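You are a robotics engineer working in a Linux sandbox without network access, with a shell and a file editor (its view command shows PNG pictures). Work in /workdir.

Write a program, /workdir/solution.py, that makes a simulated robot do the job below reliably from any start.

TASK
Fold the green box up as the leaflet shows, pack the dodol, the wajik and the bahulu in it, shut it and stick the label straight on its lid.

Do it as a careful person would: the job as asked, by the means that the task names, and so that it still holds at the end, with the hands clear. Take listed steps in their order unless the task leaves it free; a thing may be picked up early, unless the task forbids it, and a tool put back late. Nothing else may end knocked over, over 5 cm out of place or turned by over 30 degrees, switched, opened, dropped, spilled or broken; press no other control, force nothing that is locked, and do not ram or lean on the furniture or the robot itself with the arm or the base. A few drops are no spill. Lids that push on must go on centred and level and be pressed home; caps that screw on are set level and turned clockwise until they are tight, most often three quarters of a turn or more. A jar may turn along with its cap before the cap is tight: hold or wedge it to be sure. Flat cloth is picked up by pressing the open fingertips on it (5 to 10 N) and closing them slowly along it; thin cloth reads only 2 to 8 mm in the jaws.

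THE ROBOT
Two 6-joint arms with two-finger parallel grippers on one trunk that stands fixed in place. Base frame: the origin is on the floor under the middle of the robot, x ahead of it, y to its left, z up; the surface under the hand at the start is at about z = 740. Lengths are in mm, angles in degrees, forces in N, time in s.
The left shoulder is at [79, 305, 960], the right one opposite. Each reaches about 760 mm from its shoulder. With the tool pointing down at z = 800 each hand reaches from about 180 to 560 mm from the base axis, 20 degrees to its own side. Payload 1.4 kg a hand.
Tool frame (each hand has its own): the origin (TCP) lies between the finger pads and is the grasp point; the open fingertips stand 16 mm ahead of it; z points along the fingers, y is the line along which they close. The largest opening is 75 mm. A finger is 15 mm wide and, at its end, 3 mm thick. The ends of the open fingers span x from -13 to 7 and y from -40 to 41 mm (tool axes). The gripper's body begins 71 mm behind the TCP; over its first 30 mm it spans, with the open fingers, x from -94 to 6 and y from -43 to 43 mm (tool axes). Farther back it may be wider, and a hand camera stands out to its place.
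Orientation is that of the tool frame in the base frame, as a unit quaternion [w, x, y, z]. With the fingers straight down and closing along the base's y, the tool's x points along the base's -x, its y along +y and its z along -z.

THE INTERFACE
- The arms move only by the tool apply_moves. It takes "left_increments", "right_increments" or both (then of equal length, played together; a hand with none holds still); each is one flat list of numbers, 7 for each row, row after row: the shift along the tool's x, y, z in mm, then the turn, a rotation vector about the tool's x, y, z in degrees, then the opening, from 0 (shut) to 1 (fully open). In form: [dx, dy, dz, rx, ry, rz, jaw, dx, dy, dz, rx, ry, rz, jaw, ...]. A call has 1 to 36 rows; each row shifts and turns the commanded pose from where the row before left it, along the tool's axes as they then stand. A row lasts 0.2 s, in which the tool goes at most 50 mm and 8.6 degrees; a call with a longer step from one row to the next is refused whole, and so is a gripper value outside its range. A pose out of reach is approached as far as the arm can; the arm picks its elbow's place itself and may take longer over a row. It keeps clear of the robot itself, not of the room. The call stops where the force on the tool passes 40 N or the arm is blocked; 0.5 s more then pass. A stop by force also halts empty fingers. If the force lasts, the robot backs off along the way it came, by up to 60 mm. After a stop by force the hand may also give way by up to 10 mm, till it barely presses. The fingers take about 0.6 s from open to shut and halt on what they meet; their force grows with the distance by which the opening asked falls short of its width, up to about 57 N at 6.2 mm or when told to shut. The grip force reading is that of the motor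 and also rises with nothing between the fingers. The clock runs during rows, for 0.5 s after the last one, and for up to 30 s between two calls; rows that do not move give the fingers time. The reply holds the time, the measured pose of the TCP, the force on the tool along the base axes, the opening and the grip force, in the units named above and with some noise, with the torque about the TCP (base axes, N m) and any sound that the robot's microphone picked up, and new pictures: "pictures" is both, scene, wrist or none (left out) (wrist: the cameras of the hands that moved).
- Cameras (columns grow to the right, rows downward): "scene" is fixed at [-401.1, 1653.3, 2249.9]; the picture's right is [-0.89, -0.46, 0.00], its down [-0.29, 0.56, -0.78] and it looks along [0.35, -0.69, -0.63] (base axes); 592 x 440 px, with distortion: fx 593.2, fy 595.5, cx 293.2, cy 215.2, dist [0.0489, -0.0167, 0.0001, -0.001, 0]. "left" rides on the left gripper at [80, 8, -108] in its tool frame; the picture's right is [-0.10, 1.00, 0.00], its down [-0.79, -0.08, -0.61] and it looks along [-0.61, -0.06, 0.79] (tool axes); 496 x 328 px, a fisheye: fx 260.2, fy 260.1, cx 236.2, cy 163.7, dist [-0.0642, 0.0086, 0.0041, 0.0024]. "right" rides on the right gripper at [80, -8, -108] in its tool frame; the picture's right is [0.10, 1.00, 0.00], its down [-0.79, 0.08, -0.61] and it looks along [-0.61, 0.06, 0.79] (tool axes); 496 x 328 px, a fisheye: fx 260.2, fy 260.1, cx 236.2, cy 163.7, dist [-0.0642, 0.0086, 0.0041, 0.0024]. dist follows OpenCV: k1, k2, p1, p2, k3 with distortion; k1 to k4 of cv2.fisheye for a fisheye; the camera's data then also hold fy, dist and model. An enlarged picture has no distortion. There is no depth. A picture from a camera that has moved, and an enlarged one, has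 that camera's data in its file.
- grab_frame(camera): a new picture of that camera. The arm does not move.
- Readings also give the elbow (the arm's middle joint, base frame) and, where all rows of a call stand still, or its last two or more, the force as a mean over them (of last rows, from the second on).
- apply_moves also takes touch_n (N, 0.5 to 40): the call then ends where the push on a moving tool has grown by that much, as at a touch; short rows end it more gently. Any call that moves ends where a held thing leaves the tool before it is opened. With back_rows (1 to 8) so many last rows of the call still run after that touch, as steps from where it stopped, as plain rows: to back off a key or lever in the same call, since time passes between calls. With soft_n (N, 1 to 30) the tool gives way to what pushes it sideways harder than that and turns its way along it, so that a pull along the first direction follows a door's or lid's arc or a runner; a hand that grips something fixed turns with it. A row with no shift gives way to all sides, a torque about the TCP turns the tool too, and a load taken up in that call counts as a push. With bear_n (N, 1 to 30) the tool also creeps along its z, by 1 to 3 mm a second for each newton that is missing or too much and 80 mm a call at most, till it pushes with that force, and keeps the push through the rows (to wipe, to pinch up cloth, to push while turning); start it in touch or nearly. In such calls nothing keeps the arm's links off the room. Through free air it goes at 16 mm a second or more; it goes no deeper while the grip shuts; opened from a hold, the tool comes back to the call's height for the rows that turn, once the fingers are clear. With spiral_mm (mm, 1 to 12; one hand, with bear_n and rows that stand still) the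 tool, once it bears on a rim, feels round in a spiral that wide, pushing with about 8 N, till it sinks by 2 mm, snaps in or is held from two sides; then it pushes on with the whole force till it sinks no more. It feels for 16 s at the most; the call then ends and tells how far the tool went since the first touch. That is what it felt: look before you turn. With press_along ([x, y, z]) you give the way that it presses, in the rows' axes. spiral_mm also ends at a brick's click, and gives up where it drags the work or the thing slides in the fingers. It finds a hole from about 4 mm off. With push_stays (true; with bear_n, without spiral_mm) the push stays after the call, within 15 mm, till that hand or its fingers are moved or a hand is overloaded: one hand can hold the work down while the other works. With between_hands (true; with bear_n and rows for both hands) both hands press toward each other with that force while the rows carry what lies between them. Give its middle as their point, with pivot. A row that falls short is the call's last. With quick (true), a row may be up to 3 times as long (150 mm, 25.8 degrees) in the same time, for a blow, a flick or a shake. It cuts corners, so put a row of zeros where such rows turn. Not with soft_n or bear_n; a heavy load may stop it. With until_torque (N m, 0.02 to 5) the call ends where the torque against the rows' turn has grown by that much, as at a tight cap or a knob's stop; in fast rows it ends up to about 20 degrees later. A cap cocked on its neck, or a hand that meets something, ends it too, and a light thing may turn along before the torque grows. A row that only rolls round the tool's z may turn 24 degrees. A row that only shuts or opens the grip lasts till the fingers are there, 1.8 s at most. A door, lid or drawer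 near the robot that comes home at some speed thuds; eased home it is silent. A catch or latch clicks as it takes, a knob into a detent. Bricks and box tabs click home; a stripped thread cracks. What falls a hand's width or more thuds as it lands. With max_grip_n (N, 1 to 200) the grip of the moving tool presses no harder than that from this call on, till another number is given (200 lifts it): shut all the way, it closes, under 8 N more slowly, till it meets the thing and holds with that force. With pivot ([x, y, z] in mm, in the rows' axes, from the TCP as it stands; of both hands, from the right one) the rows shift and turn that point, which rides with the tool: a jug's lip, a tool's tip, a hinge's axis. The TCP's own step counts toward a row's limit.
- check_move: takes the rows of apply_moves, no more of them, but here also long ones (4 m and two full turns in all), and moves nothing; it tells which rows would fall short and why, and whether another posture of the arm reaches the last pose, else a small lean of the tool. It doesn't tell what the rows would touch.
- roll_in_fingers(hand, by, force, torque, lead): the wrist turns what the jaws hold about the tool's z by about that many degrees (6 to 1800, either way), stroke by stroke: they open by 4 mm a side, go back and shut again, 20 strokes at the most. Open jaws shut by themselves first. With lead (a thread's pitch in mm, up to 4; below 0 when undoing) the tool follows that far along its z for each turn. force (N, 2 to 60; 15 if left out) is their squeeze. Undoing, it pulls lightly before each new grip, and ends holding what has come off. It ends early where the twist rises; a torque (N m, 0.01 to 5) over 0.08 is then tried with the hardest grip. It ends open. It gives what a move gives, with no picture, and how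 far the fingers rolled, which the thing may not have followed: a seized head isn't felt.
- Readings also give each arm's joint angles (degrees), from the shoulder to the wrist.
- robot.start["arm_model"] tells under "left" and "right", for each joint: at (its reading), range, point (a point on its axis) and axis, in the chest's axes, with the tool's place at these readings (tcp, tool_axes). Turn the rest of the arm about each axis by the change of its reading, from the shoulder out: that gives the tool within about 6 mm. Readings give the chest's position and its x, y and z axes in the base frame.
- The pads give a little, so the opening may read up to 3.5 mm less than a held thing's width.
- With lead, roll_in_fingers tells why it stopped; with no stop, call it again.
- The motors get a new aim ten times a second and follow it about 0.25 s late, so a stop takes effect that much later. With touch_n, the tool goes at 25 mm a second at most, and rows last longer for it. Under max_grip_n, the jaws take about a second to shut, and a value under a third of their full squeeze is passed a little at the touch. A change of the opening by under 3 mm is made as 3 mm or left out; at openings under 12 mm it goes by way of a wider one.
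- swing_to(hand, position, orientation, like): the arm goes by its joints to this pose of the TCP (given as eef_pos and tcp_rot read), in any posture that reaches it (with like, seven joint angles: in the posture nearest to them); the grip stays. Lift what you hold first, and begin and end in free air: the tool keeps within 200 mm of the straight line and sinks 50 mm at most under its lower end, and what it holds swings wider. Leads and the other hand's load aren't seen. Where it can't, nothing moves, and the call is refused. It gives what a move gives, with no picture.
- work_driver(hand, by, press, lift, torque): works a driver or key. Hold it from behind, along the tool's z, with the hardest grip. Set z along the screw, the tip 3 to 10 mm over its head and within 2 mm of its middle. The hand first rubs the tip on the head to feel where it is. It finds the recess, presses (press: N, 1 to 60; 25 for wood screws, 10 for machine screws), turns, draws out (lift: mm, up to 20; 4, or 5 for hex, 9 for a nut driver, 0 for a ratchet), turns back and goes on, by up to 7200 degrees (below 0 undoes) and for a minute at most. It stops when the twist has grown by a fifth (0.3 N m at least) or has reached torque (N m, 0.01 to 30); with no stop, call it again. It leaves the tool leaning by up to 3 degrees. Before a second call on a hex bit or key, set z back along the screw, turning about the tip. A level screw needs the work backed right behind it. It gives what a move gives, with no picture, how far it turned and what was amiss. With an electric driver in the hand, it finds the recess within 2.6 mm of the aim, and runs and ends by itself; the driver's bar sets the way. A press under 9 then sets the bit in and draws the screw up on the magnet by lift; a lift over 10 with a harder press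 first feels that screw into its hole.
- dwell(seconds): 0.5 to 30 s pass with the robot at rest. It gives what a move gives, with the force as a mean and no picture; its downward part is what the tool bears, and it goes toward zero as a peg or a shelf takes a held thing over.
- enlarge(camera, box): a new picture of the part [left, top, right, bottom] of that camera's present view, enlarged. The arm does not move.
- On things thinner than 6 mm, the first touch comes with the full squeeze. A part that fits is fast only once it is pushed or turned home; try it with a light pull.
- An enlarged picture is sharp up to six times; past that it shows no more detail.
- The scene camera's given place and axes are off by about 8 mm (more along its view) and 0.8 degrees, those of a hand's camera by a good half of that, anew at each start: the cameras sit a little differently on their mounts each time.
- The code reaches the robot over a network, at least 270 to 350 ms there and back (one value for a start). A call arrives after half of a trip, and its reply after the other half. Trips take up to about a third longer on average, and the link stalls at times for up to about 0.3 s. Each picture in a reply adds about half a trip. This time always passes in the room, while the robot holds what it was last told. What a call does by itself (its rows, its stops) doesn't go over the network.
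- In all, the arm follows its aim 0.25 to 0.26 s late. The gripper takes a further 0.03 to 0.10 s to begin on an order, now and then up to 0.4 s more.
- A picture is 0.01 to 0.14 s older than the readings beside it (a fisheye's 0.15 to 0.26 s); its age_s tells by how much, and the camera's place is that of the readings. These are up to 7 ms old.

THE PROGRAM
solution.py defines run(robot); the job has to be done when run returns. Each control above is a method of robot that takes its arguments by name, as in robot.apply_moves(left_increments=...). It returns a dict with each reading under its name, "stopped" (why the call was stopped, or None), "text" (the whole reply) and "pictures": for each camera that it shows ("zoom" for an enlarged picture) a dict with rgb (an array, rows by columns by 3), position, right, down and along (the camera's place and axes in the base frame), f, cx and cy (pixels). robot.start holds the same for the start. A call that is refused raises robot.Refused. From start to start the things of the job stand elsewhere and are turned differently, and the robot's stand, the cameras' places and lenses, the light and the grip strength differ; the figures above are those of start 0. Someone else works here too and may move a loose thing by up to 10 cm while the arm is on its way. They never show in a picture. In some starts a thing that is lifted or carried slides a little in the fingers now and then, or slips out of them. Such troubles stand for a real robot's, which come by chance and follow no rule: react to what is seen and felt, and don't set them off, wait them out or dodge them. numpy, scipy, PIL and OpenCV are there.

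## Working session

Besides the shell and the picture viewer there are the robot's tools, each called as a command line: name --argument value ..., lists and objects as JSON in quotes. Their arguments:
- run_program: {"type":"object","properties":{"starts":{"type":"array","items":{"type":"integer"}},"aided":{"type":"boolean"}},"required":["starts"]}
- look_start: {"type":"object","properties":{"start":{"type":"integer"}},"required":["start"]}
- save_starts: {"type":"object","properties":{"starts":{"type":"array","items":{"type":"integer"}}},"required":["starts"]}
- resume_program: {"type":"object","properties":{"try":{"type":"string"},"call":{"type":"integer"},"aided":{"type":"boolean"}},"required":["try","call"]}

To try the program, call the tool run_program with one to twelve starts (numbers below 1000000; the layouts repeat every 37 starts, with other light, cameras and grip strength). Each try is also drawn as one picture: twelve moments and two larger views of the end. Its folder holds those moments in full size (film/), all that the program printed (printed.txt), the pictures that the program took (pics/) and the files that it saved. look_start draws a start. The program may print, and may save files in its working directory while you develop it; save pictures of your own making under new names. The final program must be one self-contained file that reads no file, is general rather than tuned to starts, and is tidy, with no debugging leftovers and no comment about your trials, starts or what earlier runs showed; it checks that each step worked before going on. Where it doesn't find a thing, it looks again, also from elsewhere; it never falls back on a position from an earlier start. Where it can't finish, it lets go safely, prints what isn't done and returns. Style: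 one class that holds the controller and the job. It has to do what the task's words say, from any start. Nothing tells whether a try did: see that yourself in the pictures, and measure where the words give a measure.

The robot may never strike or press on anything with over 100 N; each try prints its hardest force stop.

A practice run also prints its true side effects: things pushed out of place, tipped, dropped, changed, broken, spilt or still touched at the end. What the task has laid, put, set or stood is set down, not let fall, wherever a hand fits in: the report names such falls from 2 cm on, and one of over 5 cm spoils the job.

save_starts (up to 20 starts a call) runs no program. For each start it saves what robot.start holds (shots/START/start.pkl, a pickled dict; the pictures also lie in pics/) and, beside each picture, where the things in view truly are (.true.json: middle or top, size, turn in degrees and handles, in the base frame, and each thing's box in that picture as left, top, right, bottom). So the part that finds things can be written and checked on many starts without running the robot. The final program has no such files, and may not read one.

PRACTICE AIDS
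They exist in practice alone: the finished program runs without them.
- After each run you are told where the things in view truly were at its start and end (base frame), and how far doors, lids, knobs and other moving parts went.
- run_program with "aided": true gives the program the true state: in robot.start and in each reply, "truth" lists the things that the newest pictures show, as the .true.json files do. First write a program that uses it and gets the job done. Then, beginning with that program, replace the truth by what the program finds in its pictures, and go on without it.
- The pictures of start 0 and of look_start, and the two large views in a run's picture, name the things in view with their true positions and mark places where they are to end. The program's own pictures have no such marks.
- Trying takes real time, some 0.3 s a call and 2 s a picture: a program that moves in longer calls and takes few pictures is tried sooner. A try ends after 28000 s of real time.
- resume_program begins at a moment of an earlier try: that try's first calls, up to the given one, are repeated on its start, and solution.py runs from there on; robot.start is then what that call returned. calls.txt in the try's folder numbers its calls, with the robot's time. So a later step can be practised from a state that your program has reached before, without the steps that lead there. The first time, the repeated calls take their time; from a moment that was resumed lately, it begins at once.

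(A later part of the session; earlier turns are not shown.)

```bash
cd /workdir && for d in runs/*; do echo $d $(ls $d/pics | grep png | wc -l) $(ls $d/pics | grep zoom.png); done; ls /tmp/*.png 2>/dev/null | head -50; cat runs/012_start9/out.txt
```

```text
runs/003_start8 9 001_zoom.png 002_zoom.png 003_zoom.png 004_zoom.png 005_zoom.png 006_zoom.png
runs/004_start9 9
runs/005_start9 64 003_zoom.png 004_zoom.png 005_zoom.png 006_zoom.png
runs/006_start9 11 006_zoom.png 007_zoom.png 009_zoom.png 015_zoom.png 016_zoom.png 018_zoom.png
runs/007_start9 3
runs/008_start9 9
runs/009_start9 8 004_zoom.png 009_zoom.png 014_zoom.png 019_zoom.png 024_zoom.png
runs/010_start9 8
runs/011_start9 5
runs/012_start9 8
(array([  7.9,  10.9, 154.4,   7. ,  95.2, 102.6]), np.float64(5.983497354122318e-07))
[2] down t=6.2 | l tip[-213.8  -24.7    5.6] err[-0.5 -6.4 -2.2] F[-2.1 -1.8 14.2] w74.9 B311,24,741,-86,0
[3] in 2.5 t=7.7 | l tip[-213.7  -22.5    5.8] err[-0.6 -5.5 -1.9] F[-1.8 -5.3  5.7] w75.0 B311,24,741,-87,0
[4] up9 t=9.2 | l tip[-211.5  -20.3   24.5] err[ 0.1 -3.3 -1.3] F[-1.8 -3.2 -1.7] w75.0 B311,24,741,-87,0 liw=1.7 low=7.7 lwt=2.4
[5] up20 t=10.5 | l tip[-205.4   12.4   60. ] err[ 0.7 29.3 12.8] F[-1.   0.6 -0.4] w75.0 B311,24,741,-87,0 liw=0.7 lwt=0.5
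[6] off t=12.0 | l tip[-214.5  -35.8   20.9] err[-2.9 -3.8 -2.9] F[0.5 0.6 0.3] w75.0 B311,24,741,-87,0 liw=0.7 lwt=0.5
[7] down t=13.9 | l tip[-215.9  -25.9    6.3] err[-2.6 -7.6 -1.5] F[-2.  -2.3 11.8] w74.9 B311,24,741,-87,0 liw=0.7 lwt=0.5
[8] in 3.5 t=15.5 | l tip[-214.8  -21.1    6. ] err[-1.4 -6.8 -1.8] F[-1.  -4.2  2.6] w75.0 B312,24,741,-87,0 liw=0.7 lwt=0.5
[9] up9 t=17.0 | l tip[-213.2  -19.4   23.7] err[-1.3 -5.1 -2.1] F[-1.5 -4.1 -1.8] w75.0 B312,24,741,-87,0 liw=1.8 low=7.5 lwt=2.5
[10] up20 t=18.2 | l tip[-208.5  -19.2   46.8] err[-2.3 -0.3 -0.4] F[-1.4 -2.5 -2.8] w75.0 B313,24,741,-88,0 liw=4.8 low=16.0 lwt=5.8
[11] up35 t=19.6 | l tip[-195.5  -17.3   75.2] err[-3.2  1.4  1.4] F[-1.  -4.3 -2. ] w75.0 B313,24,741,-88,0 liw=4.9 low=30.9 lwt=6.1
[12] up8 t=21.1 | l tip[-211.6   12.1   34.7] err[ 0.4 31.2 10.9] F[ 0.2 -0.2  1.2] w75.0 B313,24,741,-88,0 liw=0.5 low=9.0
[13] off t=22.3 | l tip[-209.4  -29.8   24.4] err[2.3 4.2 0.6] F[-0.3  0.7 -1.3] w75.0 B313,24,741,-88,0 low=7.4
[14] under t=28.5 | l tip[-188.3   -7.    29.1] err[-0.4 -1.8 -1.7] F[-0.5  0.9 -0.1] w75.0 B313,24,741,-88,0 low=7.6
[16] lift30 t=33.9 | l tip[-169.2   -4.6   77.9] err[-1.8  0.3 -2.5] F[-0.2  0.3 -0.3] w75.0 B313,24,741,-88,0 liw=5.1 low=26.8 lwt=5.8
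[17] back5 t=36.1 | l tip[-186.    -4.9   36.9] err[-0.1  0.4 -1.6] F[ 0.5 -0.4  0.4] w75.0 B313,24,741,-88,0 liw=1.3 low=11.3 lwt=1.3
[18] lift60 t=39.4 | l tip[-118.9   -4.7   94.9] err[-3.7 -0.7 -3.3] F[-1.  -1.4 -0.1] w75.0 B313,24,741,-88,0 liw=7.9 low=53.9 lwt=8.7
[19] back5 t=42.5 | l tip[-185.9   -5.1   36.8] err[ 0.   0.1 -1.7] F[ 1.5 -1.5  0.6] w75.0 B313,24,741,-88,0 liw=1.3 low=23.8 lwt=1.3
[20] lift90 t=47.0 | l tip[-68.5  -4.5 104. ] err[-6.2 -1.4 -2.5] F[-1.8 -1.5  1.3] w75.0 B313,24,741,-88,0 liw=5.6 low=82.1 lwt=6.4
[21] back20 t=50.1 | l tip[-180.7   -5.    66.7] err[-0.7  0.1 -0.5] F[ 1.  -0.9  1.8] w75.0 B313,24,741,-88,0 liw=1.4 low=38.6 lwt=1.3
[22] lift115 t=55.0 | l tip[-25.2  -2.8  91.1] err[-4.2 -0.4  0.6] F[-1.4 -1.3  0.3] w75.0 B313,24,741,-88,0 liw=3.8 low=109.8 lwt=4.4
[23] back45 t=57.7 | l tip[-139.1   -3.5   91.2] err[0.6 0.9 0.7] F[0.4 1.2 0. ] w75.0 B313,24,741,-88,0 liw=1.4 low=53.8 lwt=1.4
[24] lift140 t=62.9 | l tip[-1.5 -1.4 57.7] err[-4.8  0.5  0.5] F[-1.3 -0.7  0.5] w75.0 B313,24,741,-88,0 liw=1.7 low=136.8 lwt=2.4
[25] back70 t=65.1 | l tip[-99.3  -4.5  98.6] err[-1.2 -0.8 -1.1] F[1.3 1.1 0.5] w75.0 B313,24,741,-88,0 liw=1.6 low=72.6 lwt=1.6
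[26] dwell t=71.1 | l tip[-98.7  -4.7  98.5] err[-1.5 -1.  -1.1] F[ 0.   1.1 -0.1] w75.0 B313,25,741,-88,0 liw=1.6 low=72.5 lwt=1.6
```

```bash
cd /workdir && python3 mont.py v/a.png 3 1 runs/005_start9/pics/00[3-6]_zoom.png runs/003_start8/pics/00[12]_zoom.png && python3 mont.py v/b.png 3 1 runs/012_start9/pics/*.png; cat mont.py
```

```text
import sys, cv2, numpy as np
def mont(files, out, cols=2, scale=1.0, labels=None):
    ims=[cv2.imread(f) if isinstance(f,str) else f for f in files]
    ims=[cv2.resize(i,None,fx=scale,fy=scale,interpolation=cv2.INTER_CUBIC if scale>1 else cv2.INTER_AREA) for i in ims]
    h=max(i.shape[0] for i in ims); w=max(i.shape[1] for i in ims)
    rows=(len(ims)+cols-1)//cols
    M=np.zeros((rows*h,cols*w,3),np.uint8)
    for k,i in enumerate(ims):
        r,c=divmod(k,cols); i=i.copy()
        t=labels[k] if labels else (files[k].split('/')[-1] if isinstance(files[k],str) else str(k))
        cv2.putText(i,str(t),(4,14),0,0.45,(0,255,255),1,cv2.LINE_AA)
        M[r*h:r*h+i.shape[0],c*w:c*w+i.shape[1]]=i
    cv2.imwrite(out,M)
if __name__=='__main__':
    mont(sys.argv[4:],sys.argv[1],int(sys.argv[2]),float(sys.argv[3]))
```

View /workdir/v/a.png

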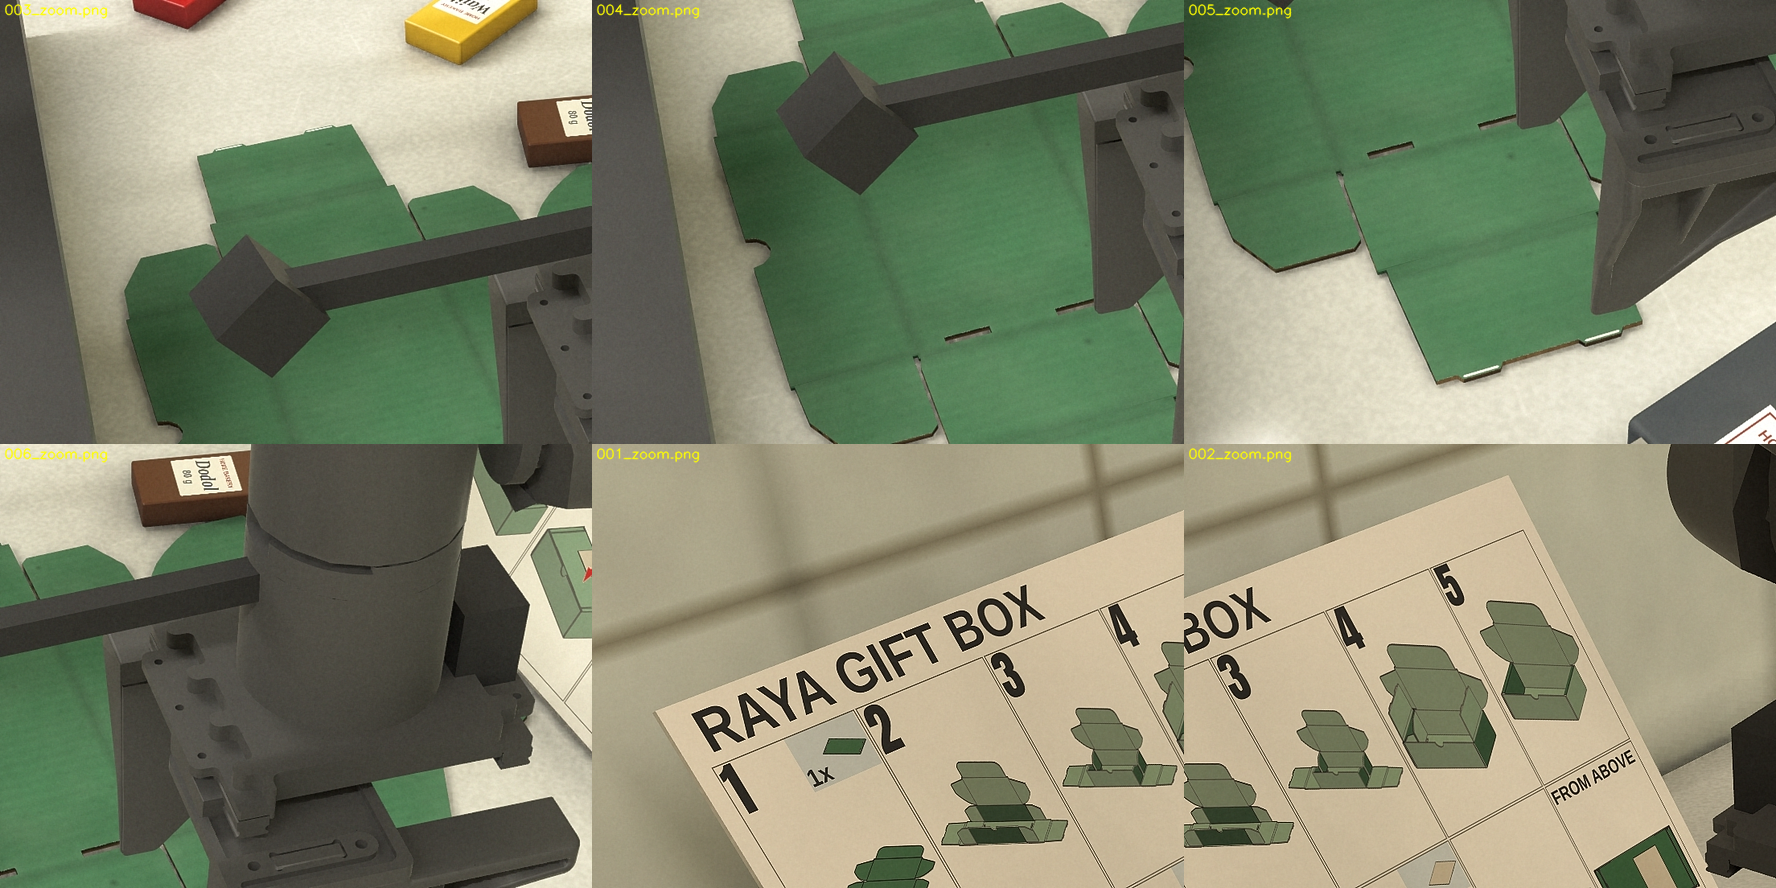

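View /workdir/v/b.png

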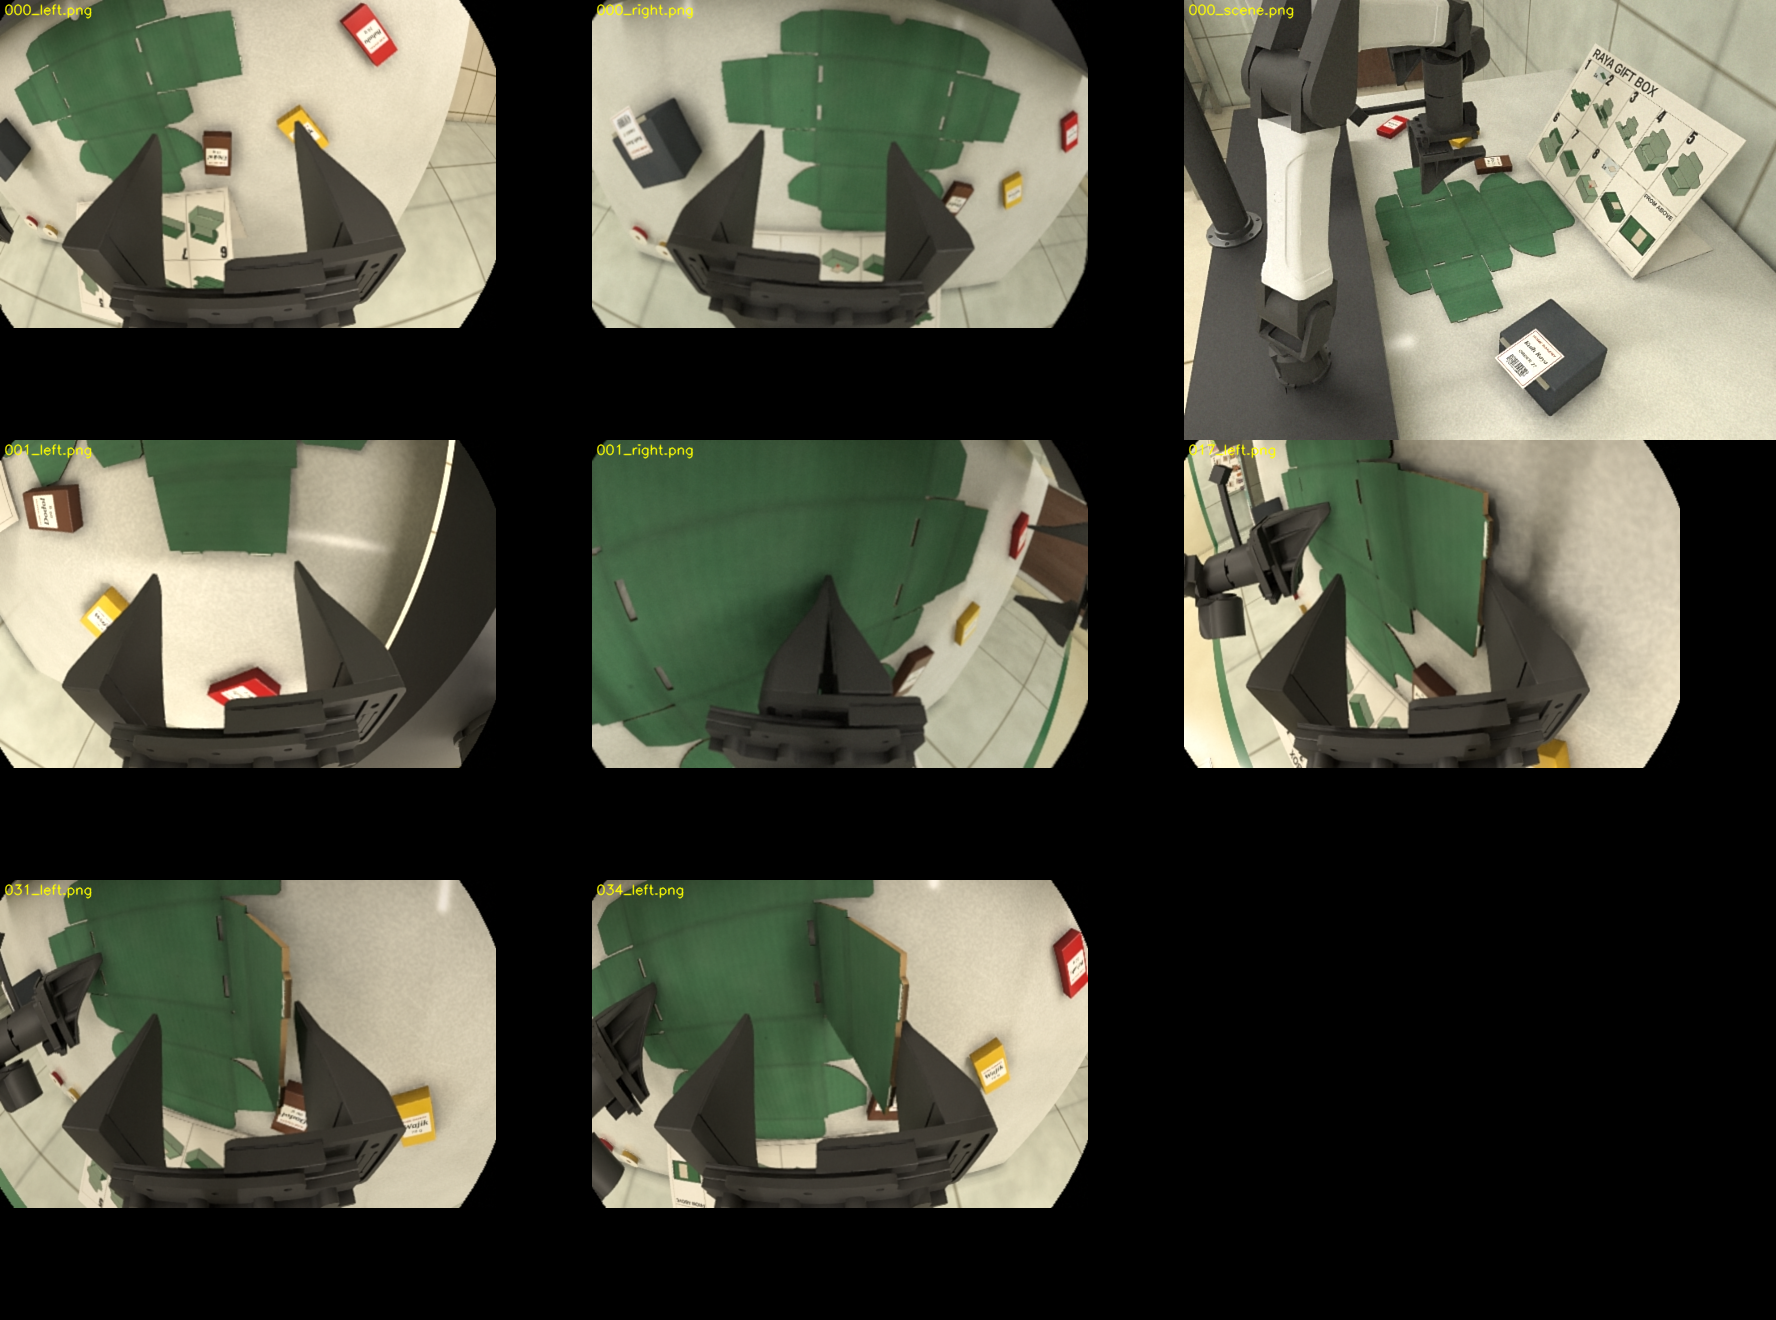

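```bash
cd /workdir && python3 - <<'E'
s=open('lib1.py').read()
s=s.replace("M,Jc,P=s.kin[h].fk(q,True); tip=M[:3,2]*16","M,Jc,P=s.kin[h].fk(q,True); tip=M[:3,:3]@s.pt[h]")
s=s.replace("s.goal={h:s.cal[h].fk(s.qg[h]) for h in H}","s.goal={h:s.cal[h].fk(s.qg[h]) for h in H}; s.pt={h:np.array([0,0,16.]) for h in H}")
s=s.replace("            G=w.get('G',s.goal[h]);","            s.pt[h]=np.array(w.get('at',s.pt[h]),float); G=w.get('G',s.goal[h]);")
open('lib1.py','w').write(s)
E
cat > e7.py <<'E'
def phys(b,robot):
    B=b.box(); W=lambda *f:B[:3,:3]@f
    def lv(a,w,z=3,x=45): return tool(B,(x,-50,z),(0,-sn(a),-cs(a)),x=(1,0,0),off=(0,-w/2,16))
    b.do(right=[lv(-2,75,60),dict(G=lv(-2,75,12),step=15),dict(G=lv(-2,75),F=(0,0,-15),at=(0,-25,16),n=3)],pictures='wrist'); b.state('down','right')
    b.do(right=[dict(G=lv(-2,67),jaw=0,n=5)],max_grip_n=8); b.state('shut','right')
    for a in (8,20,32,45):
        b.do(right=[dict(G=lv(a,67),at=(0,-33,16),n=2)],pictures='wrist' if a in(20,45) else None); b.state('lv%d'%a,'right')
    b.do(right=[dict(G=lv(45,75),jaw=1,n=3),lv(20,75),dict(F=(0,0,0),at=(0,0,16)),lv(0,75,50)],max_grip_n=200); b.state('rel','right')
    a0=ang(b,'front wall'); B=b.box()
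    if a0<6: return
    hold=lambda z:tool(B,(-75,35,z),(sn(40),0,-cs(40)),x=(0,-1,0))
    def tp(y,z,t=0,x=60): return tool(B,(x,y,z),(-sn(15),sn(t),-cs(t)),x=(1,0,0))
    e=lambda a,dy=0,dz=0,r=63,t=0:tp(-54.1-r*cs(a)+dy,1.5+r*sn(a)+dz,t)
    b.do(right=[dict(G=tp(-128,50),jaw=0),tp(-128,6)],left=[dict(G=hold(120),jaw=0),hold(60),dict(G=hold(12),step=15),dict(G=hold(3),F=(0,0,-15),n=3)]); b.state('hold','left','right')
    dz=6-1.5-63*sn(a0)
    b.do(right=[e(a,-2,min(dz,-8)) for a in np.arange(a0,71,6)]); b.state('70','right')
    b.do(right=[e(a,-3*sn(a),-3*cs(a),50) for a in (80,90,100,110,120,130)]); b.state('130','right')
    for a in (145,160,170,178):
        b.do(right=[e(a-5,-3*sn(a),-3*cs(a),50),e(a,-3*sn(a),-3*cs(a),50)]); b.state('%d'%a,'right')
    b.do(right=dict(F=(0,0,-8),n=3),pictures='wrist'); b.state('press','right')
    b.do(right=[dict(F=(0,0,0))]+[e(a,-3*sn(a),-3*cs(a),50) for a in (165,150,130,110,90,70)]); b.state('back','right')
    b.do(right=[dict(G=tp(-85,85),jaw=1)],pictures='wrist'); b.state('off','right')
    B=b.box()
    def ear(x,y,z=30,w=75): return tool(B,(x,y,z),(0,0,-1),x=(0.3,-1,0)) 
    def fb(x,y,z=30,w=75): return tool(B,(x,y,z),(0,0,-1),x=(1,0,0),off=(0,-w/2,16))
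    def tip(x,y,z=35): return tool(B,(x,y,z),(0,0,-1),x=(0.5,-1,0))
    b.do(right=[dict(G=tip(135,-85,85),jaw=0),tip(135,-85)]); b.state('ear0','right')
    b.do(right=[tip(135,-50),tip(125,-30),tip(105,-18)]); b.state('ear1','right')
    b.do(right=[tip(85,-18),tip(65,-25)],pictures='wrist'); b.state('ear2','right')
    b.do(right=[tip(55,-40),tip(55,-52)],pictures='wrist'); b.state('ear3','right')
    b.do(right=[tip(60,-25),tip(90,-15),tip(110,-15),tip(110,-15,100)],pictures='wrist'); b.state('ear4','right')
def drag(b,robot):
    B=b.box(); h='right' if B[1,3]<60 else 'left'; o='left' if h=='right' else 'right'
    if h=='left': b.do(right=T(DOWN,(280,-250,960)))
    c=B[:3,3]
    g=lambda p,a,z:T(rot('z',a)@DOWN,(p[0],p[1],z+16))
    a0=30 if h=='right' else -30
    b.do(**{h:[g(c,a0,850),g(c,a0,775),dict(G=g(c,a0,743),F=(0,0,-20),n=5)]},pictures='wrist'); b.state('down',h)
    for d,a,f in (((30,0),0,20),((0,0),0,10),((0,0),20,10),((0,0),-10,6),((0,30),0,6)):
        b.do(**{h:[dict(F=(0,0,-f)),dict(G=g(c+(*d,0),a0+a,743),step=10)]}); b.state('drag %s %s %s'%(d,a,f),h)
    b.do(**{h:[dict(F=(0,0,0)),g(c,a0,900)]},pictures='both'); b.state('up',h)
def run(robot):
    import time; t0=time.time()
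    nine=abs([t for t in robot.start['truth'] if t['name']=='green box'][0]['centre'][0]-311)<1
    b=Bot2(robot,CAL9 if nine else {h:[0]*18+[0,0,-.55,1.1,.9,0] for h in H})
    try: (phys if nine else drag)(b,robot)
    finally: b.save(); print('wall',t0,time.time())
E
cat lib0.py lib1.py e7.py > solution.py
```

```text
(no output)
```

run_program --starts '[9,0,1,2]' --aided true

```text
start 9: the program crashed; ended at 4 s after 1 calls; force stops 0; side effects: none; picture: runs/013_start9/film.png
truly, at the start (base frame, mm): green box middle [311.0, 24.0, 741.0], turned -86.0 degrees; dodol middle [483.0, 202.0, 749.0], turned -97.0 degrees; green box inside top [315.0, 25.0, 743.0], turned -86.0 degrees; wajik middle [446.0, 346.0, 749.0], turned 127.0 degrees; bahulu middle [280.0, 440.0, 749.0], turned -47.0 degrees; label middle [361.0, -349.0, 815.0], turned -69.0 degrees; green box right front ear middle [234.0, -99.0, 741.0], turned to -0.0 degrees (shut 90.0, open 0.0); green box right outer wall middle [319.0, -105.0, 741.0], turned to -0.0 degrees (shut 90.0, open 0.0); green box front wall middle [226.0, 19.0, 741.0], turned to 0.0 degrees (shut 90.0, open 0.0); green box right wall top middle [321.0, -140.0, 741.0], turned to 0.0 degrees (shut 90.0, open 0.0); green box left inner wall middle [299.0, 223.0, 741.0], turned to 0.0 degrees (shut 90.0, open 0.0); green box right inner wall middle [323.0, -174.0, 741.0], turned to 0.0 degrees (shut 90.0, open 0.0); green box right back ear middle [402.0, -89.0, 741.0], turned to 0.0 degrees (shut 90.0, open 0.0); green box left wall top middle [301.0, 189.0, 741.0], turned to 0.0 degrees (shut 90.0, open 0.0); green box back wall middle [396.0, 30.0, 741.0], turned to -0.0 degrees (shut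 90.0, open 0.0); green box left outer wall middle [303.0, 154.0, 741.0], turned to -0.0 degrees (shut 90.0, open 0.0)
truly, at the end (base frame, mm): green box middle [311.0, 24.0, 741.0], turned -86.0 degrees; dodol middle [483.0, 202.0, 749.0], turned -97.0 degrees; green box inside top [315.0, 25.0, 743.0], turned -86.0 degrees; wajik middle [446.0, 346.0, 749.0], turned 127.0 degrees; bahulu middle [280.0, 440.0, 749.0], turned -47.0 degrees; label middle [361.0, -349.0, 815.0], turned -69.0 degrees; green box front wall middle [226.0, 19.0, 741.0], turned to 0.0 degrees (shut 90.0, open 0.0); green box right front ear middle [234.0, -99.0, 741.0], turned to -0.0 degrees (shut 90.0, open 0.0); green box right outer wall middle [319.0, -105.0, 741.0], turned to -0.0 degrees (shut 90.0, open 0.0); green box right wall top middle [321.0, -140.0, 741.0], turned to 0.0 degrees (shut 90.0, open 0.0); green box left front ear middle [220.0, 138.0, 741.0], turned to -0.0 degrees (shut 90.0, open 0.0); green box right inner wall middle [323.0, -174.0, 741.0], turned to 0.0 degrees (shut 90.0, open 0.0); green box back wall middle [396.0, 30.0, 741.0], turned to -0.0 degrees (shut 90.0, open 0.0); green box right back ear middle [402.0, -89.0, 741.0], turned to 0.0 degrees (shut 90.0, open 0.0); green box left outer wall middle [303.0, 154.0, 741.0], turned to -0.0 degrees (shut 90.0, open 0.0); green box left wall top middle [301.0, 189.0, 741.0], turned to 0.0 degrees (shut 90.0, open 0.0)
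truly, parts that move: green box right front ear turns from 90 (shut) to 0 (open) degrees: -0 at the start, -0 to -0 on the way, -0 at the end; green box right outer wall turns from 90 (shut) to 0 (open) degrees: -0 at the start, -0 to -0 on the way, -0 at the end; green box front wall turns from 90 (shut) to 0 (open) degrees: 0 at the start, 0 to 0 on the way, 0 at the end; green box right wall top turns from 90 (shut) to 0 (open) degrees: 0 at the start, 0 to 0 on the way, 0 at the end; green box left inner wall turns from 90 (shut) to 0 (open) degrees: 0 at the start, 0 to 0 on the way, 0 at the end; green box right inner wall turns from 90 (shut) to 0 (open) degrees: 0 at the start, 0 to 0 on the way, 0 at the end; green box right back ear turns from 90 (shut) to 0 (open) degrees: 0 at the start, 0 to 0 on the way, 0 at the end; green box left wall top turns from 90 (shut) to 0 (open) degrees: 0 at the start, 0 to 0 on the way, 0 at the end
Traceback (most recent call last):
  File "solution.py", line 252, in run
    try: (phys if nine else drag)(b,robot)
         ~~~~~~~~~~~~~~~~~~~~~~~~^^^^^^^^^
  File "solution.py", line 210, in phys
    b.do(right=[lv(-2,75,60),dict(G=lv(-2,75,12),step=15),dict(G=lv(-2,75),F=(0,0,-15),at=(0,-25,16),n=3)],pictures='wrist'); b.state('down','right')
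    ~~~~^^^^^^^^^^^^^^^^^^^^^^^^^^^^^^^^^^^^^^^^^^^^^^^^^^^^^^^^^^^^^^^^^^^^^^^^^^^^^^^^^^^^^^^^^^^^^^^^^^^^^^^^^^^^^^^^^^^^
  File "solution.py", line 182, in do
    return s.send({h:s.plan(h,v if isinstance(v,list) else [v],step,turn) for h,v in g.items()},**kw)
           ~~~~~~^^^^^^^^^^^^^^^^^^^^^^^^^^^^^^^^^^^^^^^^^^^^^^^^^^^^^^^^^^^^^^^^^^^^^^^^^^^^^^^^^^^^
  File "solution.py", line 177, in send
    if 'out of reach' in k: print('  SHORT',k[:5],v); raise RuntimeError('short')
                                                      ^^^^^^^^^^^^^^^^^^^^^^^^^^^
RuntimeError: short

start 0: the program ran to its end; ended at 20 s after 8 calls; force stops 0; side effects: none; picture: runs/013_start0/film.png
truly, at the start (base frame, mm): green box middle [363.0, 128.0, 741.0], turned -136.0 degrees; dodol middle [545.0, 493.0, 749.0], turned -83.0 degrees; green box inside top [366.0, 125.0, 743.0], turned -136.0 degrees; wajik middle [359.0, 400.0, 749.0], turned -155.0 degrees; bahulu middle [269.0, 335.0, 749.0], turned -15.0 degrees; label middle [366.0, -204.0, 815.0], turned -61.0 degrees; green box right outer wall middle [270.0, 37.0, 741.0], turned to -0.0 degrees (shut 90.0, open 0.0); green box right wall top middle [245.0, 13.0, 741.0], turned to 0.0 degrees (shut 90.0, open 0.0); green box right inner wall middle [221.0, -11.0, 741.0], turned to 0.0 degrees (shut 90.0, open 0.0); green box right back ear middle [337.0, -15.0, 741.0], turned to 0.0 degrees (shut 90.0, open 0.0); green box right front ear middle [219.0, 105.0, 741.0], turned to -0.0 degrees (shut 90.0, open 0.0); green box left front ear middle [390.0, 271.0, 741.0], turned to -0.0 degrees (shut 90.0, open 0.0); green box right lid wing middle [403.0, -71.0, 741.0], turned to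 0.0 degrees (shut 90.0, open 0.0); green box back wall middle [423.0, 66.0, 741.0], turned to -0.0 degrees (shut 90.0, open 0.0); green box front wall middle [304.0, 189.0, 741.0], turned to 0.0 degrees (shut 90.0, open 0.0); green box left wall top middle [481.0, 243.0, 741.0], turned to 0.0 degrees (shut 90.0, open 0.0)
truly, at the end (base frame, mm): green box middle [367.0, 139.0, 742.0], turned -136.0 degrees; dodol middle [545.0, 493.0, 749.0], turned -83.0 degrees; green box inside top [370.0, 136.0, 743.0], turned -136.0 degrees; wajik middle [359.0, 400.0, 749.0], turned -155.0 degrees; bahulu middle [269.0, 335.0, 749.0], turned -15.0 degrees; label middle [366.0, -204.0, 815.0], turned -61.0 degrees; green box front wall middle [308.0, 201.0, 742.0], turned to 0.0 degrees (shut 90.0, open 0.0); green box back wall middle [426.0, 77.0, 742.0], turned to -0.0 degrees (shut 90.0, open 0.0); green box right outer wall middle [273.0, 49.0, 742.0], turned to 0.0 degrees (shut 90.0, open 0.0); green box right front ear middle [223.0, 118.0, 742.0], turned to 0.0 degrees (shut 90.0, open 0.0); green box right back ear middle [339.0, -4.0, 742.0], turned to 0.0 degrees (shut 90.0, open 0.0); green box left outer wall middle [461.0, 229.0, 742.0], turned to 0.0 degrees (shut 90.0, open 0.0); green box right wall top middle [248.0, 25.0, 742.0], turned to 0.0 degrees (shut 90.0, open 0.0); green box left front ear middle [395.0, 282.0, 742.0], turned to 0.0 degrees (shut 90.0, open 0.0); green box left back ear middle [511.0, 160.0, 742.0], turned to 0.0 degrees (shut 90.0, open 0.0); label feeder middle [404.0, -183.0, 777.0], turned -61.0 degrees
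truly, parts that move: green box right outer wall turns from 90 (shut) to 0 (open) degrees: -0 at the start, -0 to -0 on the way, 0 at the end; green box right wall top turns from 90 (shut) to 0 (open) degrees: 0 at the start, 0 to 0 on the way, 0 at the end; green box right inner wall turns from 90 (shut) to 0 (open) degrees: 0 at the start, 0 to 0 on the way, 0 at the end; green box right back ear turns from 90 (shut) to 0 (open) degrees: 0 at the start, 0 to 0 on the way, 0 at the end; green box right front ear turns from 90 (shut) to 0 (open) degrees: -0 at the start, -0 to -0 on the way, 0 at the end; green box left front ear turns from 90 (shut) to 0 (open) degrees: -0 at the start, -0 to -0 on the way, 0 at the end; green box right lid wing turns from 90 (shut) to 0 (open) degrees: 0 at the start, 0 to 0 on the way, 0 at the end; green box back wall turns from 90 (shut) to 0 (open) degrees: -0 at the start, -0 to -0 on the way, -0 at the end

start 1: the program crashed; ended at 8 s after 2 calls; force stops 0; side effects: raya box is still touched; picture: runs/013_start1/film.png
truly, at the start (base frame, mm): green box middle [222.0, 133.0, 741.0], turned -87.0 degrees; dodol middle [528.0, 363.0, 749.0], turned -94.0 degrees; green box inside top [226.0, 133.0, 743.0], turned -87.0 degrees; wajik middle [393.0, 349.0, 749.0], turned 90.0 degrees; bahulu middle [381.0, 437.0, 749.0], turned -22.0 degrees; label middle [340.0, -264.0, 815.0], turned -61.0 degrees; green box right back ear middle [312.0, 19.0, 741.0], turned to 0.0 degrees (shut 90.0, open 0.0); green box right outer wall middle [229.0, 3.0, 741.0], turned to -0.0 degrees (shut 90.0, open 0.0); green box right wall top middle [231.0, -31.0, 741.0], turned to 0.0 degrees (shut 90.0,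 open 0.0); green box right inner wall middle [232.0, -66.0, 741.0], turned to 0.0 degrees (shut 90.0, open 0.0); green box back wall middle [308.0, 138.0, 741.0], turned to -0.0 degrees (shut 90.0, open 0.0); green box right front ear middle [144.0, 10.0, 741.0], turned to -0.0 degrees (shut 90.0, open 0.0); green box left wall top middle [214.0, 298.0, 741.0], turned to 0.0 degrees (shut 90.0, open 0.0); green box left inner wall middle [212.0, 332.0, 741.0], turned to 0.0 degrees (shut 90.0, open 0.0); green box right lid wing middle [397.0, 32.0, 741.0], turned to 0.0 degrees (shut 90.0, open 0.0); green box left outer wall middle [216.0, 263.0, 741.0], turned to -0.0 degrees (shut 90.0, open 0.0)
truly, at the end (base frame, mm): green box middle [222.0, 133.0, 741.0], turned -87.0 degrees; dodol middle [528.0, 363.0, 749.0], turned -94.0 degrees; green box inside top [226.0, 133.0, 743.0], turned -87.0 degrees; wajik middle [393.0, 349.0, 749.0], turned 90.0 degrees; bahulu middle [381.0, 437.0, 749.0], turned -22.0 degrees; label middle [340.0, -264.0, 815.0], turned -61.0 degrees; green box front wall middle [137.0, 129.0, 741.0], turned to 0.0 degrees (shut 90.0, open 0.0); green box back wall middle [308.0, 138.0, 741.0], turned to -0.0 degrees (shut 90.0, open 0.0); green box left outer wall middle [216.0, 263.0, 741.0], turned to 0.0 degrees (shut 90.0, open 0.0); green box left front ear middle [132.0, 247.0, 741.0], turned to 0.0 degrees (shut 90.0, open 0.0); green box left back ear middle [300.0, 256.0, 741.0], turned to 0.0 degrees (shut 90.0, open 0.0); green box left wall top middle [214.0, 298.0, 741.0], turned to -0.0 degrees (shut 90.0, open 0.0); green box right outer wall middle [229.0, 3.0, 741.0], turned to 0.0 degrees (shut 90.0, open 0.0); green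 box right front ear middle [144.0, 10.0, 741.0], turned to 0.0 degrees (shut 90.0, open 0.0); green box right back ear middle [312.0, 19.0, 741.0], turned to 0.0 degrees (shut 90.0, open 0.0); green box lid middle [391.0, 142.0, 741.0], turned to -0.0 degrees (shut 90.0, open 0.0)
truly, parts that move: green box right back ear turns from 90 (shut) to 0 (open) degrees: 0 at the start, 0 to 0 on the way, 0 at the end; green box right outer wall turns from 90 (shut) to 0 (open) degrees: -0 at the start, -0 to -0 on the way, 0 at the end; green box right wall top turns from 90 (shut) to 0 (open) degrees: 0 at the start, 0 to 0 on the way, 0 at the end; green box right inner wall turns from 90 (shut) to 0 (open) degrees: 0 at the start, 0 to 0 on the way, 0 at the end; green box back wall turns from 90 (shut) to 0 (open) degrees: -0 at the start, -0 to -0 on the way, -0 at the end; green box right front ear turns from 90 (shut) to 0 (open) degrees: -0 at the start, -0 to -0 on the way, 0 at the end; green box left wall top turns from 90 (shut) to 0 (open) degrees: 0 at the start, 0 to 0 on the way, -0 at the end; green box left inner wall turns from 90 (shut) to 0 (open) degrees: 0 at the start, 0 to 0 on the way, 0 at the end
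Traceback (most recent call last):
  File "solution.py", line 252, in run
    try: (phys if nine else drag)(b,robot)
         ~~~~~~~~~~~~~~~~~~~~~~~~^^^^^^^^^
  File "solution.py", line 244, in drag
    b.do(**{h:[g(c,a0,850),g(c,a0,775),dict(G=g(c,a0,743),F=(0,0,-20),n=5)]},pictures='wrist'); b.state('down',h)
    ~~~~^^^^^^^^^^^^^^^^^^^^^^^^^^^^^^^^^^^^^^^^^^^^^^^^^^^^^^^^^^^^^^^^^^^^^^^^^^^^^^^^^^^^^^
  File "solution.py", line 182, in do
    return s.send({h:s.plan(h,v if isinstance(v,list) else [v],step,turn) for h,v in g.items()},**kw)
           ~~~~~~^^^^^^^^^^^^^^^^^^^^^^^^^^^^^^^^^^^^^^^^^^^^^^^^^^^^^^^^^^^^^^^^^^^^^^^^^^^^^^^^^^^^
  File "solution.py", line 177, in send
    if 'out of reach' in k: print('  SHORT',k[:5],v); raise RuntimeError('short')
                                                      ^^^^^^^^^^^^^^^^^^^^^^^^^^^
RuntimeError: short

start 2: the program ran to its end; ended at 15 s after 7 calls; force stops 0; side effects: none; picture: runs/013_start2/film.png
truly, at the start (base frame, mm): green box middle [368.0, -205.0, 741.0], turned -57.0 degrees; dodol middle [448.0, 173.0, 749.0], turned 96.0 degrees; green box inside top [371.0, -202.0, 743.0], turned -57.0 degrees; wajik middle [352.0, 300.0, 749.0], turned -130.0 degrees; bahulu middle [301.0, 168.0, 749.0], turned 129.0 degrees; label middle [506.0, -430.0, 815.0], turned -124.0 degrees; green box front wall middle [297.0, -252.0, 741.0], turned to 0.0 degrees (shut 90.0, open 0.0); green box back wall middle [440.0, -157.0, 741.0], turned to -0.0 degrees (shut 90.0, open 0.0); green box left front ear middle [232.0, -152.0, 741.0], turned to -0.0 degrees (shut 90.0, open 0.0); green box left outer wall middle [296.0, -96.0, 741.0], turned to -0.0 degrees (shut 90.0,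 open 0.0); green box right front ear middle [363.0, -350.0, 741.0], turned to -0.0 degrees (shut 90.0, open 0.0); green box right outer wall middle [440.0, -313.0, 741.0], turned to -0.0 degrees (shut 90.0, open 0.0); green box left wall top middle [277.0, -67.0, 741.0], turned to 0.0 degrees (shut 90.0, open 0.0); green box left inner wall middle [258.0, -39.0, 741.0], turned to 0.0 degrees (shut 90.0, open 0.0); green box left back ear middle [373.0, -59.0, 741.0], turned to 0.0 degrees (shut 90.0, open 0.0); green box right back ear middle [504.0, -257.0, 741.0], turned to 0.0 degrees (shut 90.0, open 0.0)
truly, at the end (base frame, mm): green box middle [368.0, -194.0, 742.0], turned -57.0 degrees; dodol middle [448.0, 173.0, 749.0], turned 96.0 degrees; green box inside top [371.0, -192.0, 743.0], turned -57.0 degrees; wajik middle [352.0, 300.0, 749.0], turned -130.0 degrees; bahulu middle [301.0, 168.0, 749.0], turned 129.0 degrees; label middle [506.0, -430.0, 815.0], turned -124.0 degrees; green box front wall middle [296.0, -240.0, 742.0], turned to 0.0 degrees (shut 90.0, open 0.0); green box back wall middle [440.0, -147.0, 741.0], turned to -0.0 degrees (shut 90.0, open 0.0); green box right outer wall middle [438.0, -303.0, 742.0], turned to 0.0 degrees (shut 90.0, open 0.0); green box right front ear middle [361.0, -339.0, 742.0], turned to 0.0 degrees (shut 90.0, open 0.0); green box left outer wall middle [297.0, -84.0, 742.0], turned to 0.0 degrees (shut 90.0, open 0.0); green box left front ear middle [233.0, -139.0, 742.0], turned to 0.0 degrees (shut 90.0, open 0.0); green box right back ear middle [503.0, -248.0, 742.0], turned to 0.0 degrees (shut 90.0, open 0.0); green box right wall top middle [457.0, -332.0, 742.0], turned to -0.0 degrees (shut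 90.0, open 0.0); green box left back ear middle [374.0, -48.0, 742.0], turned to 0.0 degrees (shut 90.0, open 0.0); green box left wall top middle [279.0, -55.0, 742.0], turned to -0.0 degrees (shut 90.0, open 0.0)
truly, parts that move: green box front wall turns from 90 (shut) to 0 (open) degrees: 0 at the start, 0 to 0 on the way, 0 at the end; green box back wall turns from 90 (shut) to 0 (open) degrees: -0 at the start, -0 to -0 on the way, -0 at the end; green box left front ear turns from 90 (shut) to 0 (open) degrees: -0 at the start, -0 to -0 on the way, 0 at the end; green box left outer wall turns from 90 (shut) to 0 (open) degrees: -0 at the start, -0 to -0 on the way, 0 at the end; green box right front ear turns from 90 (shut) to 0 (open) degrees: -0 at the start, -0 to -0 on the way, 0 at the end; green box right outer wall turns from 90 (shut) to 0 (open) degrees: -0 at the start, -0 to -0 on the way, 0 at the end; green box left wall top turns from 90 (shut) to 0 (open) degrees: 0 at the start, 0 to 0 on the way, -0 at the end; green box left inner wall turns from 90 (shut) to 0 (open) degrees: 0 at the start, 0 to 0 on the way, 0 at the end
```

```bash
cd /workdir && for d in $(ls -d runs/* | tail -4); do echo $d; cat $d/out.txt; done
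```

```text
runs/013_start0
[2] down t=8.1 | l tip[ 4.  -3.1  4.9] err[ 4.  -3.1  1.9] F[-2.6 -2.5 23.3] w74.8 B363,128,741,-136,0
[3] drag (30, 0) 0 20 t=10.0 | l tip[ 0.3 -3.5  4.4] err[ 21.9 -24.4   1.4] F[ 6.  -0.8 23.3] w74.8 B363,128,741,-136,0
[4] drag (0, 0) 0 10 t=11.6 | l tip[ 3.7 -2.4  7. ] err[ 3.7 -2.4  4. ] F[-1.4  1.2 13.7] w74.8 B363,128,741,-136,0
[5] drag (0, 0) 20 10 t=13.2 | l tip[  8.1 -13.    7.4] err[  8.1 -13.    4.4] F[ 1.  -2.5 10.7] w74.8 B363,128,741,-136,0
[6] drag (0, 0) -10 6 t=15.3 | l tip[ 3.  -1.1  7.3] err[3.  0.3 4.3] F[-0.6  0.2  7. ] w75.0 B364,127,741,-136,0
[7] drag (0, 30) 0 6 t=16.9 | l tip[-3.8  0.9  8. ] err[ 6.5 17.3  5. ] F[2.5 4.6 8.5] w74.8 B367,139,741,-136,0
[8] up t=19.3 | l tip[ 13.8   5.9 158.9] err[ 3.3  0.8 -1.1] F[ 1.5 -0.3  0. ] w75.0 B367,139,742,-136,0
wall 1798442963.0539606 1798443021.1478012
runs/013_start1
  SHORT left  row 16 (row 16: the arm would meet the robot's body; short by 8.0 mm and 0.0 degrees)
wall 1798442962.6620328 1798442978.4940667
runs/013_start2
[1] down t=3.5 | r tip[-0.4 -3.9  3.9] err[-0.4 -3.9  0.9] F[-2.5  0.6 22.3] w74.9 B368,-205,741,-57,0
[2] drag (30, 0) 0 20 t=5.4 | r tip[ 1.6 -3.6  3.3] err[-14.7 -28.8   0.3] F[-6.2 -1.8 21.6] w74.4 B368,-205,741,-57,0
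[3] drag (0, 0) 0 10 t=7.0 | r tip[-0.4 -2.4  6.3] err[-0.4 -2.4  3.3] F[-1.2  2.1 11. ] w74.9 B368,-205,741,-56,0
[4] drag (0, 0) 20 10 t=8.7 | r tip[  1.9 -14.3   6.8] err[  1.9 -14.3   3.8] F[ 0.  -1.4 10.6] w74.9 B368,-205,741,-56,0
[5] drag (0, 0) -10 6 t=10.7 | r tip[  0.4 -11.9   5.5] err[  1.  -11.1   2.5] F[-0.5 -0.3  4.8] w74.9 B369,-205,741,-57,0
[6] drag (0, 30) 0 6 t=12.4 | r tip[-5.1 -3.1  5.9] err[ 10.8 -13.5   2.9] F[ 2.2 -1.3  7.7] w74.9 B368,-194,741,-57,0
[7] up t=14.9 | r tip[ 11.8  -7.4 162.1] err[ 2.6 -1.4  2.1] F[-0.6 -0.6 -0.9] w75.0 B368,-194,742,-57,0
wall 1798442962.798839 1798443013.9529788
runs/013_start9
  SHORT right row 14 (row 14: the arm would meet the robot's body; short by 9.0 mm and 6.0 degrees)
wall 1798442962.5058217 1798442971.3999324
```

```bash
cd /workdir
cat > e8.py <<'E'
def run(robot):
    b=Bot(robot); g=np.random.default_rng(int(abs(robot.start['left_eef_pos'][0])*10)); out=[]
    def inc(A,Bs):
        o=[]
        for N in Bs: d=inv(A)@N; o+=[*d[:3,3],*rv(d[:3,:3]),1.]; A=N
        return [float(x) for x in o]
    def ori(h,p,tmax):
        sg=1 if h=='left' else -1
        a=np.degrees(np.arctan2(p[1]-300*sg,p[0]-60))+g.uniform(-110,110); t=g.uniform(0,tmax)*(g.random()<.8); d=g.uniform(0,360)
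        return rot((cs(d),sn(d),0),t)@rot('z',a)@DOWN
    def feas(h,M):
        q,e=b.kin[h].ik(M,b.q(h)); return e<.5
    b.move(left=T(DOWN,(340,380,960)),right=T(DOWN,(340,-380,960)))
    import time; t0=time.time()
    while time.time()-t0<100:
        h='right'; p=np.array([360,g.uniform(-450,60),g.uniform(750,860)]); R=ori(h,p-[120,0,0],55)
        P=[T(R,p-[7*k,0,0]) for k in range(36)]
        if not(feas(h,P[0]) and feas(h,P[18])): continue
        try: r=robot.check_move(right_increments=inc(b.cmd[h],P))
        except robot.Refused as e: r=dict(text=str(e))
        out.append(('body',P,r))
    while time.time()-t0<260:
        c=np.array([g.uniform(280,420),g.uniform(-60,60),760]); pl=c+[0,0,g.uniform(0,60)]; Rl=ori('left',pl,55)
        pr=c+[g.uniform(-90,90),0,g.uniform(0,80)]; Rr=ori('right',pr-[0,80,0],55)
        L=[T(Rl,pl)]*36; P=[T(Rr,pr-[0,280-9*k,0]) for k in range(36)]
        if not(feas('left',L[0]) and feas('right',P[0]) and feas('right',P[25])): continue
        try: r=robot.check_move(left_increments=inc(b.cmd['left'],L),right_increments=inc(b.cmd['right'],P))
        except robot.Refused as e: r=dict(text=str(e))
        out.append(('arm',L[0],P,r))
    pickle.dump(out,open('probe.pkl','wb'))
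E
cat lib0.py lib1.py e8.py > solution.py
```

```text
(no output)
```

run_program --starts '[9]' --aided true

```text
start 9: the program ran to its end; ended at 79 s after 200 calls; force stops 0; side effects: none; picture: runs/014_start9/film.png
truly, at the start (base frame, mm): green box middle [311.0, 24.0, 741.0], turned -86.0 degrees; dodol middle [483.0, 202.0, 749.0], turned -97.0 degrees; green box inside top [315.0, 25.0, 743.0], turned -86.0 degrees; wajik middle [446.0, 346.0, 749.0], turned 127.0 degrees; bahulu middle [280.0, 440.0, 749.0], turned -47.0 degrees; label middle [361.0, -349.0, 815.0], turned -69.0 degrees; green box right front ear middle [234.0, -99.0, 741.0], turned to -0.0 degrees (shut 90.0, open 0.0); green box right outer wall middle [319.0, -105.0, 741.0], turned to -0.0 degrees (shut 90.0, open 0.0); green box front wall middle [226.0, 19.0, 741.0], turned to 0.0 degrees (shut 90.0, open 0.0); green box right wall top middle [321.0, -140.0, 741.0], turned to 0.0 degrees (shut 90.0, open 0.0); green box left inner wall middle [299.0, 223.0, 741.0], turned to 0.0 degrees (shut 90.0, open 0.0); green box right inner wall middle [323.0, -174.0, 741.0], turned to 0.0 degrees (shut 90.0, open 0.0); green box right back ear middle [402.0, -89.0, 741.0], turned to 0.0 degrees (shut 90.0, open 0.0); green box left wall top middle [301.0, 189.0, 741.0], turned to 0.0 degrees (shut 90.0, open 0.0); green box back wall middle [396.0, 30.0, 741.0], turned to -0.0 degrees (shut 90.0, open 0.0); green box left outer wall middle [303.0, 154.0, 741.0], turned to -0.0 degrees (shut 90.0, open 0.0)
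truly, at the end (base frame, mm): green box middle [311.0, 24.0, 741.0], turned -86.0 degrees; dodol middle [483.0, 202.0, 749.0], turned -97.0 degrees; green box inside top [315.0, 25.0, 743.0], turned -86.0 degrees; wajik middle [446.0, 346.0, 749.0], turned 127.0 degrees; bahulu middle [280.0, 440.0, 749.0], turned -47.0 degrees; label middle [361.0, -349.0, 815.0], turned -69.0 degrees; label feeder middle [401.0, -333.0, 777.0], turned -69.0 degrees; green box left inner wall middle [299.0, 223.0, 741.0], turned to 0.0 degrees (shut 90.0, open 0.0); green box left wall top middle [301.0, 189.0, 741.0], turned to 0.0 degrees (shut 90.0, open 0.0); green box right inner wall middle [323.0, -174.0, 741.0], turned to 0.0 degrees (shut 90.0, open 0.0); green box left outer wall middle [303.0, 154.0, 741.0], turned to -0.0 degrees (shut 90.0, open 0.0); green box right wall top middle [321.0, -140.0, 741.0], turned to 0.0 degrees (shut 90.0, open 0.0); green box left back ear middle [388.0, 148.0, 741.0], turned to 0.0 degrees (shut 90.0, open 0.0); green box left front ear middle [220.0, 138.0, 741.0], turned to -0.0 degrees (shut 90.0, open 0.0); green box left lid wing middle [473.0, 145.0, 741.0], turned to 0.0 degrees (shut 90.0, open 0.0); green box right outer wall middle [319.0, -105.0, 741.0], turned to -0.0 degrees (shut 90.0, open 0.0)
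truly, parts that move: green box right front ear turns from 90 (shut) to 0 (open) degrees: -0 at the start, -0 to -0 on the way, -0 at the end; green box right outer wall turns from 90 (shut) to 0 (open) degrees: -0 at the start, -0 to -0 on the way, -0 at the end; green box front wall turns from 90 (shut) to 0 (open) degrees: 0 at the start, 0 to 0 on the way, 0 at the end; green box right wall top turns from 90 (shut) to 0 (open) degrees: 0 at the start, 0 to 0 on the way, 0 at the end; green box left inner wall turns from 90 (shut) to 0 (open) degrees: 0 at the start, 0 to 0 on the way, 0 at the end; green box right inner wall turns from 90 (shut) to 0 (open) degrees: 0 at the start, 0 to 0 on the way, 0 at the end; green box right back ear turns from 90 (shut) to 0 (open) degrees: 0 at the start, 0 to 0 on the way, 0 at the end; green box left wall top turns from 90 (shut) to 0 (open) degrees: 0 at the start, 0 to 0 on the way, 0 at the end
```

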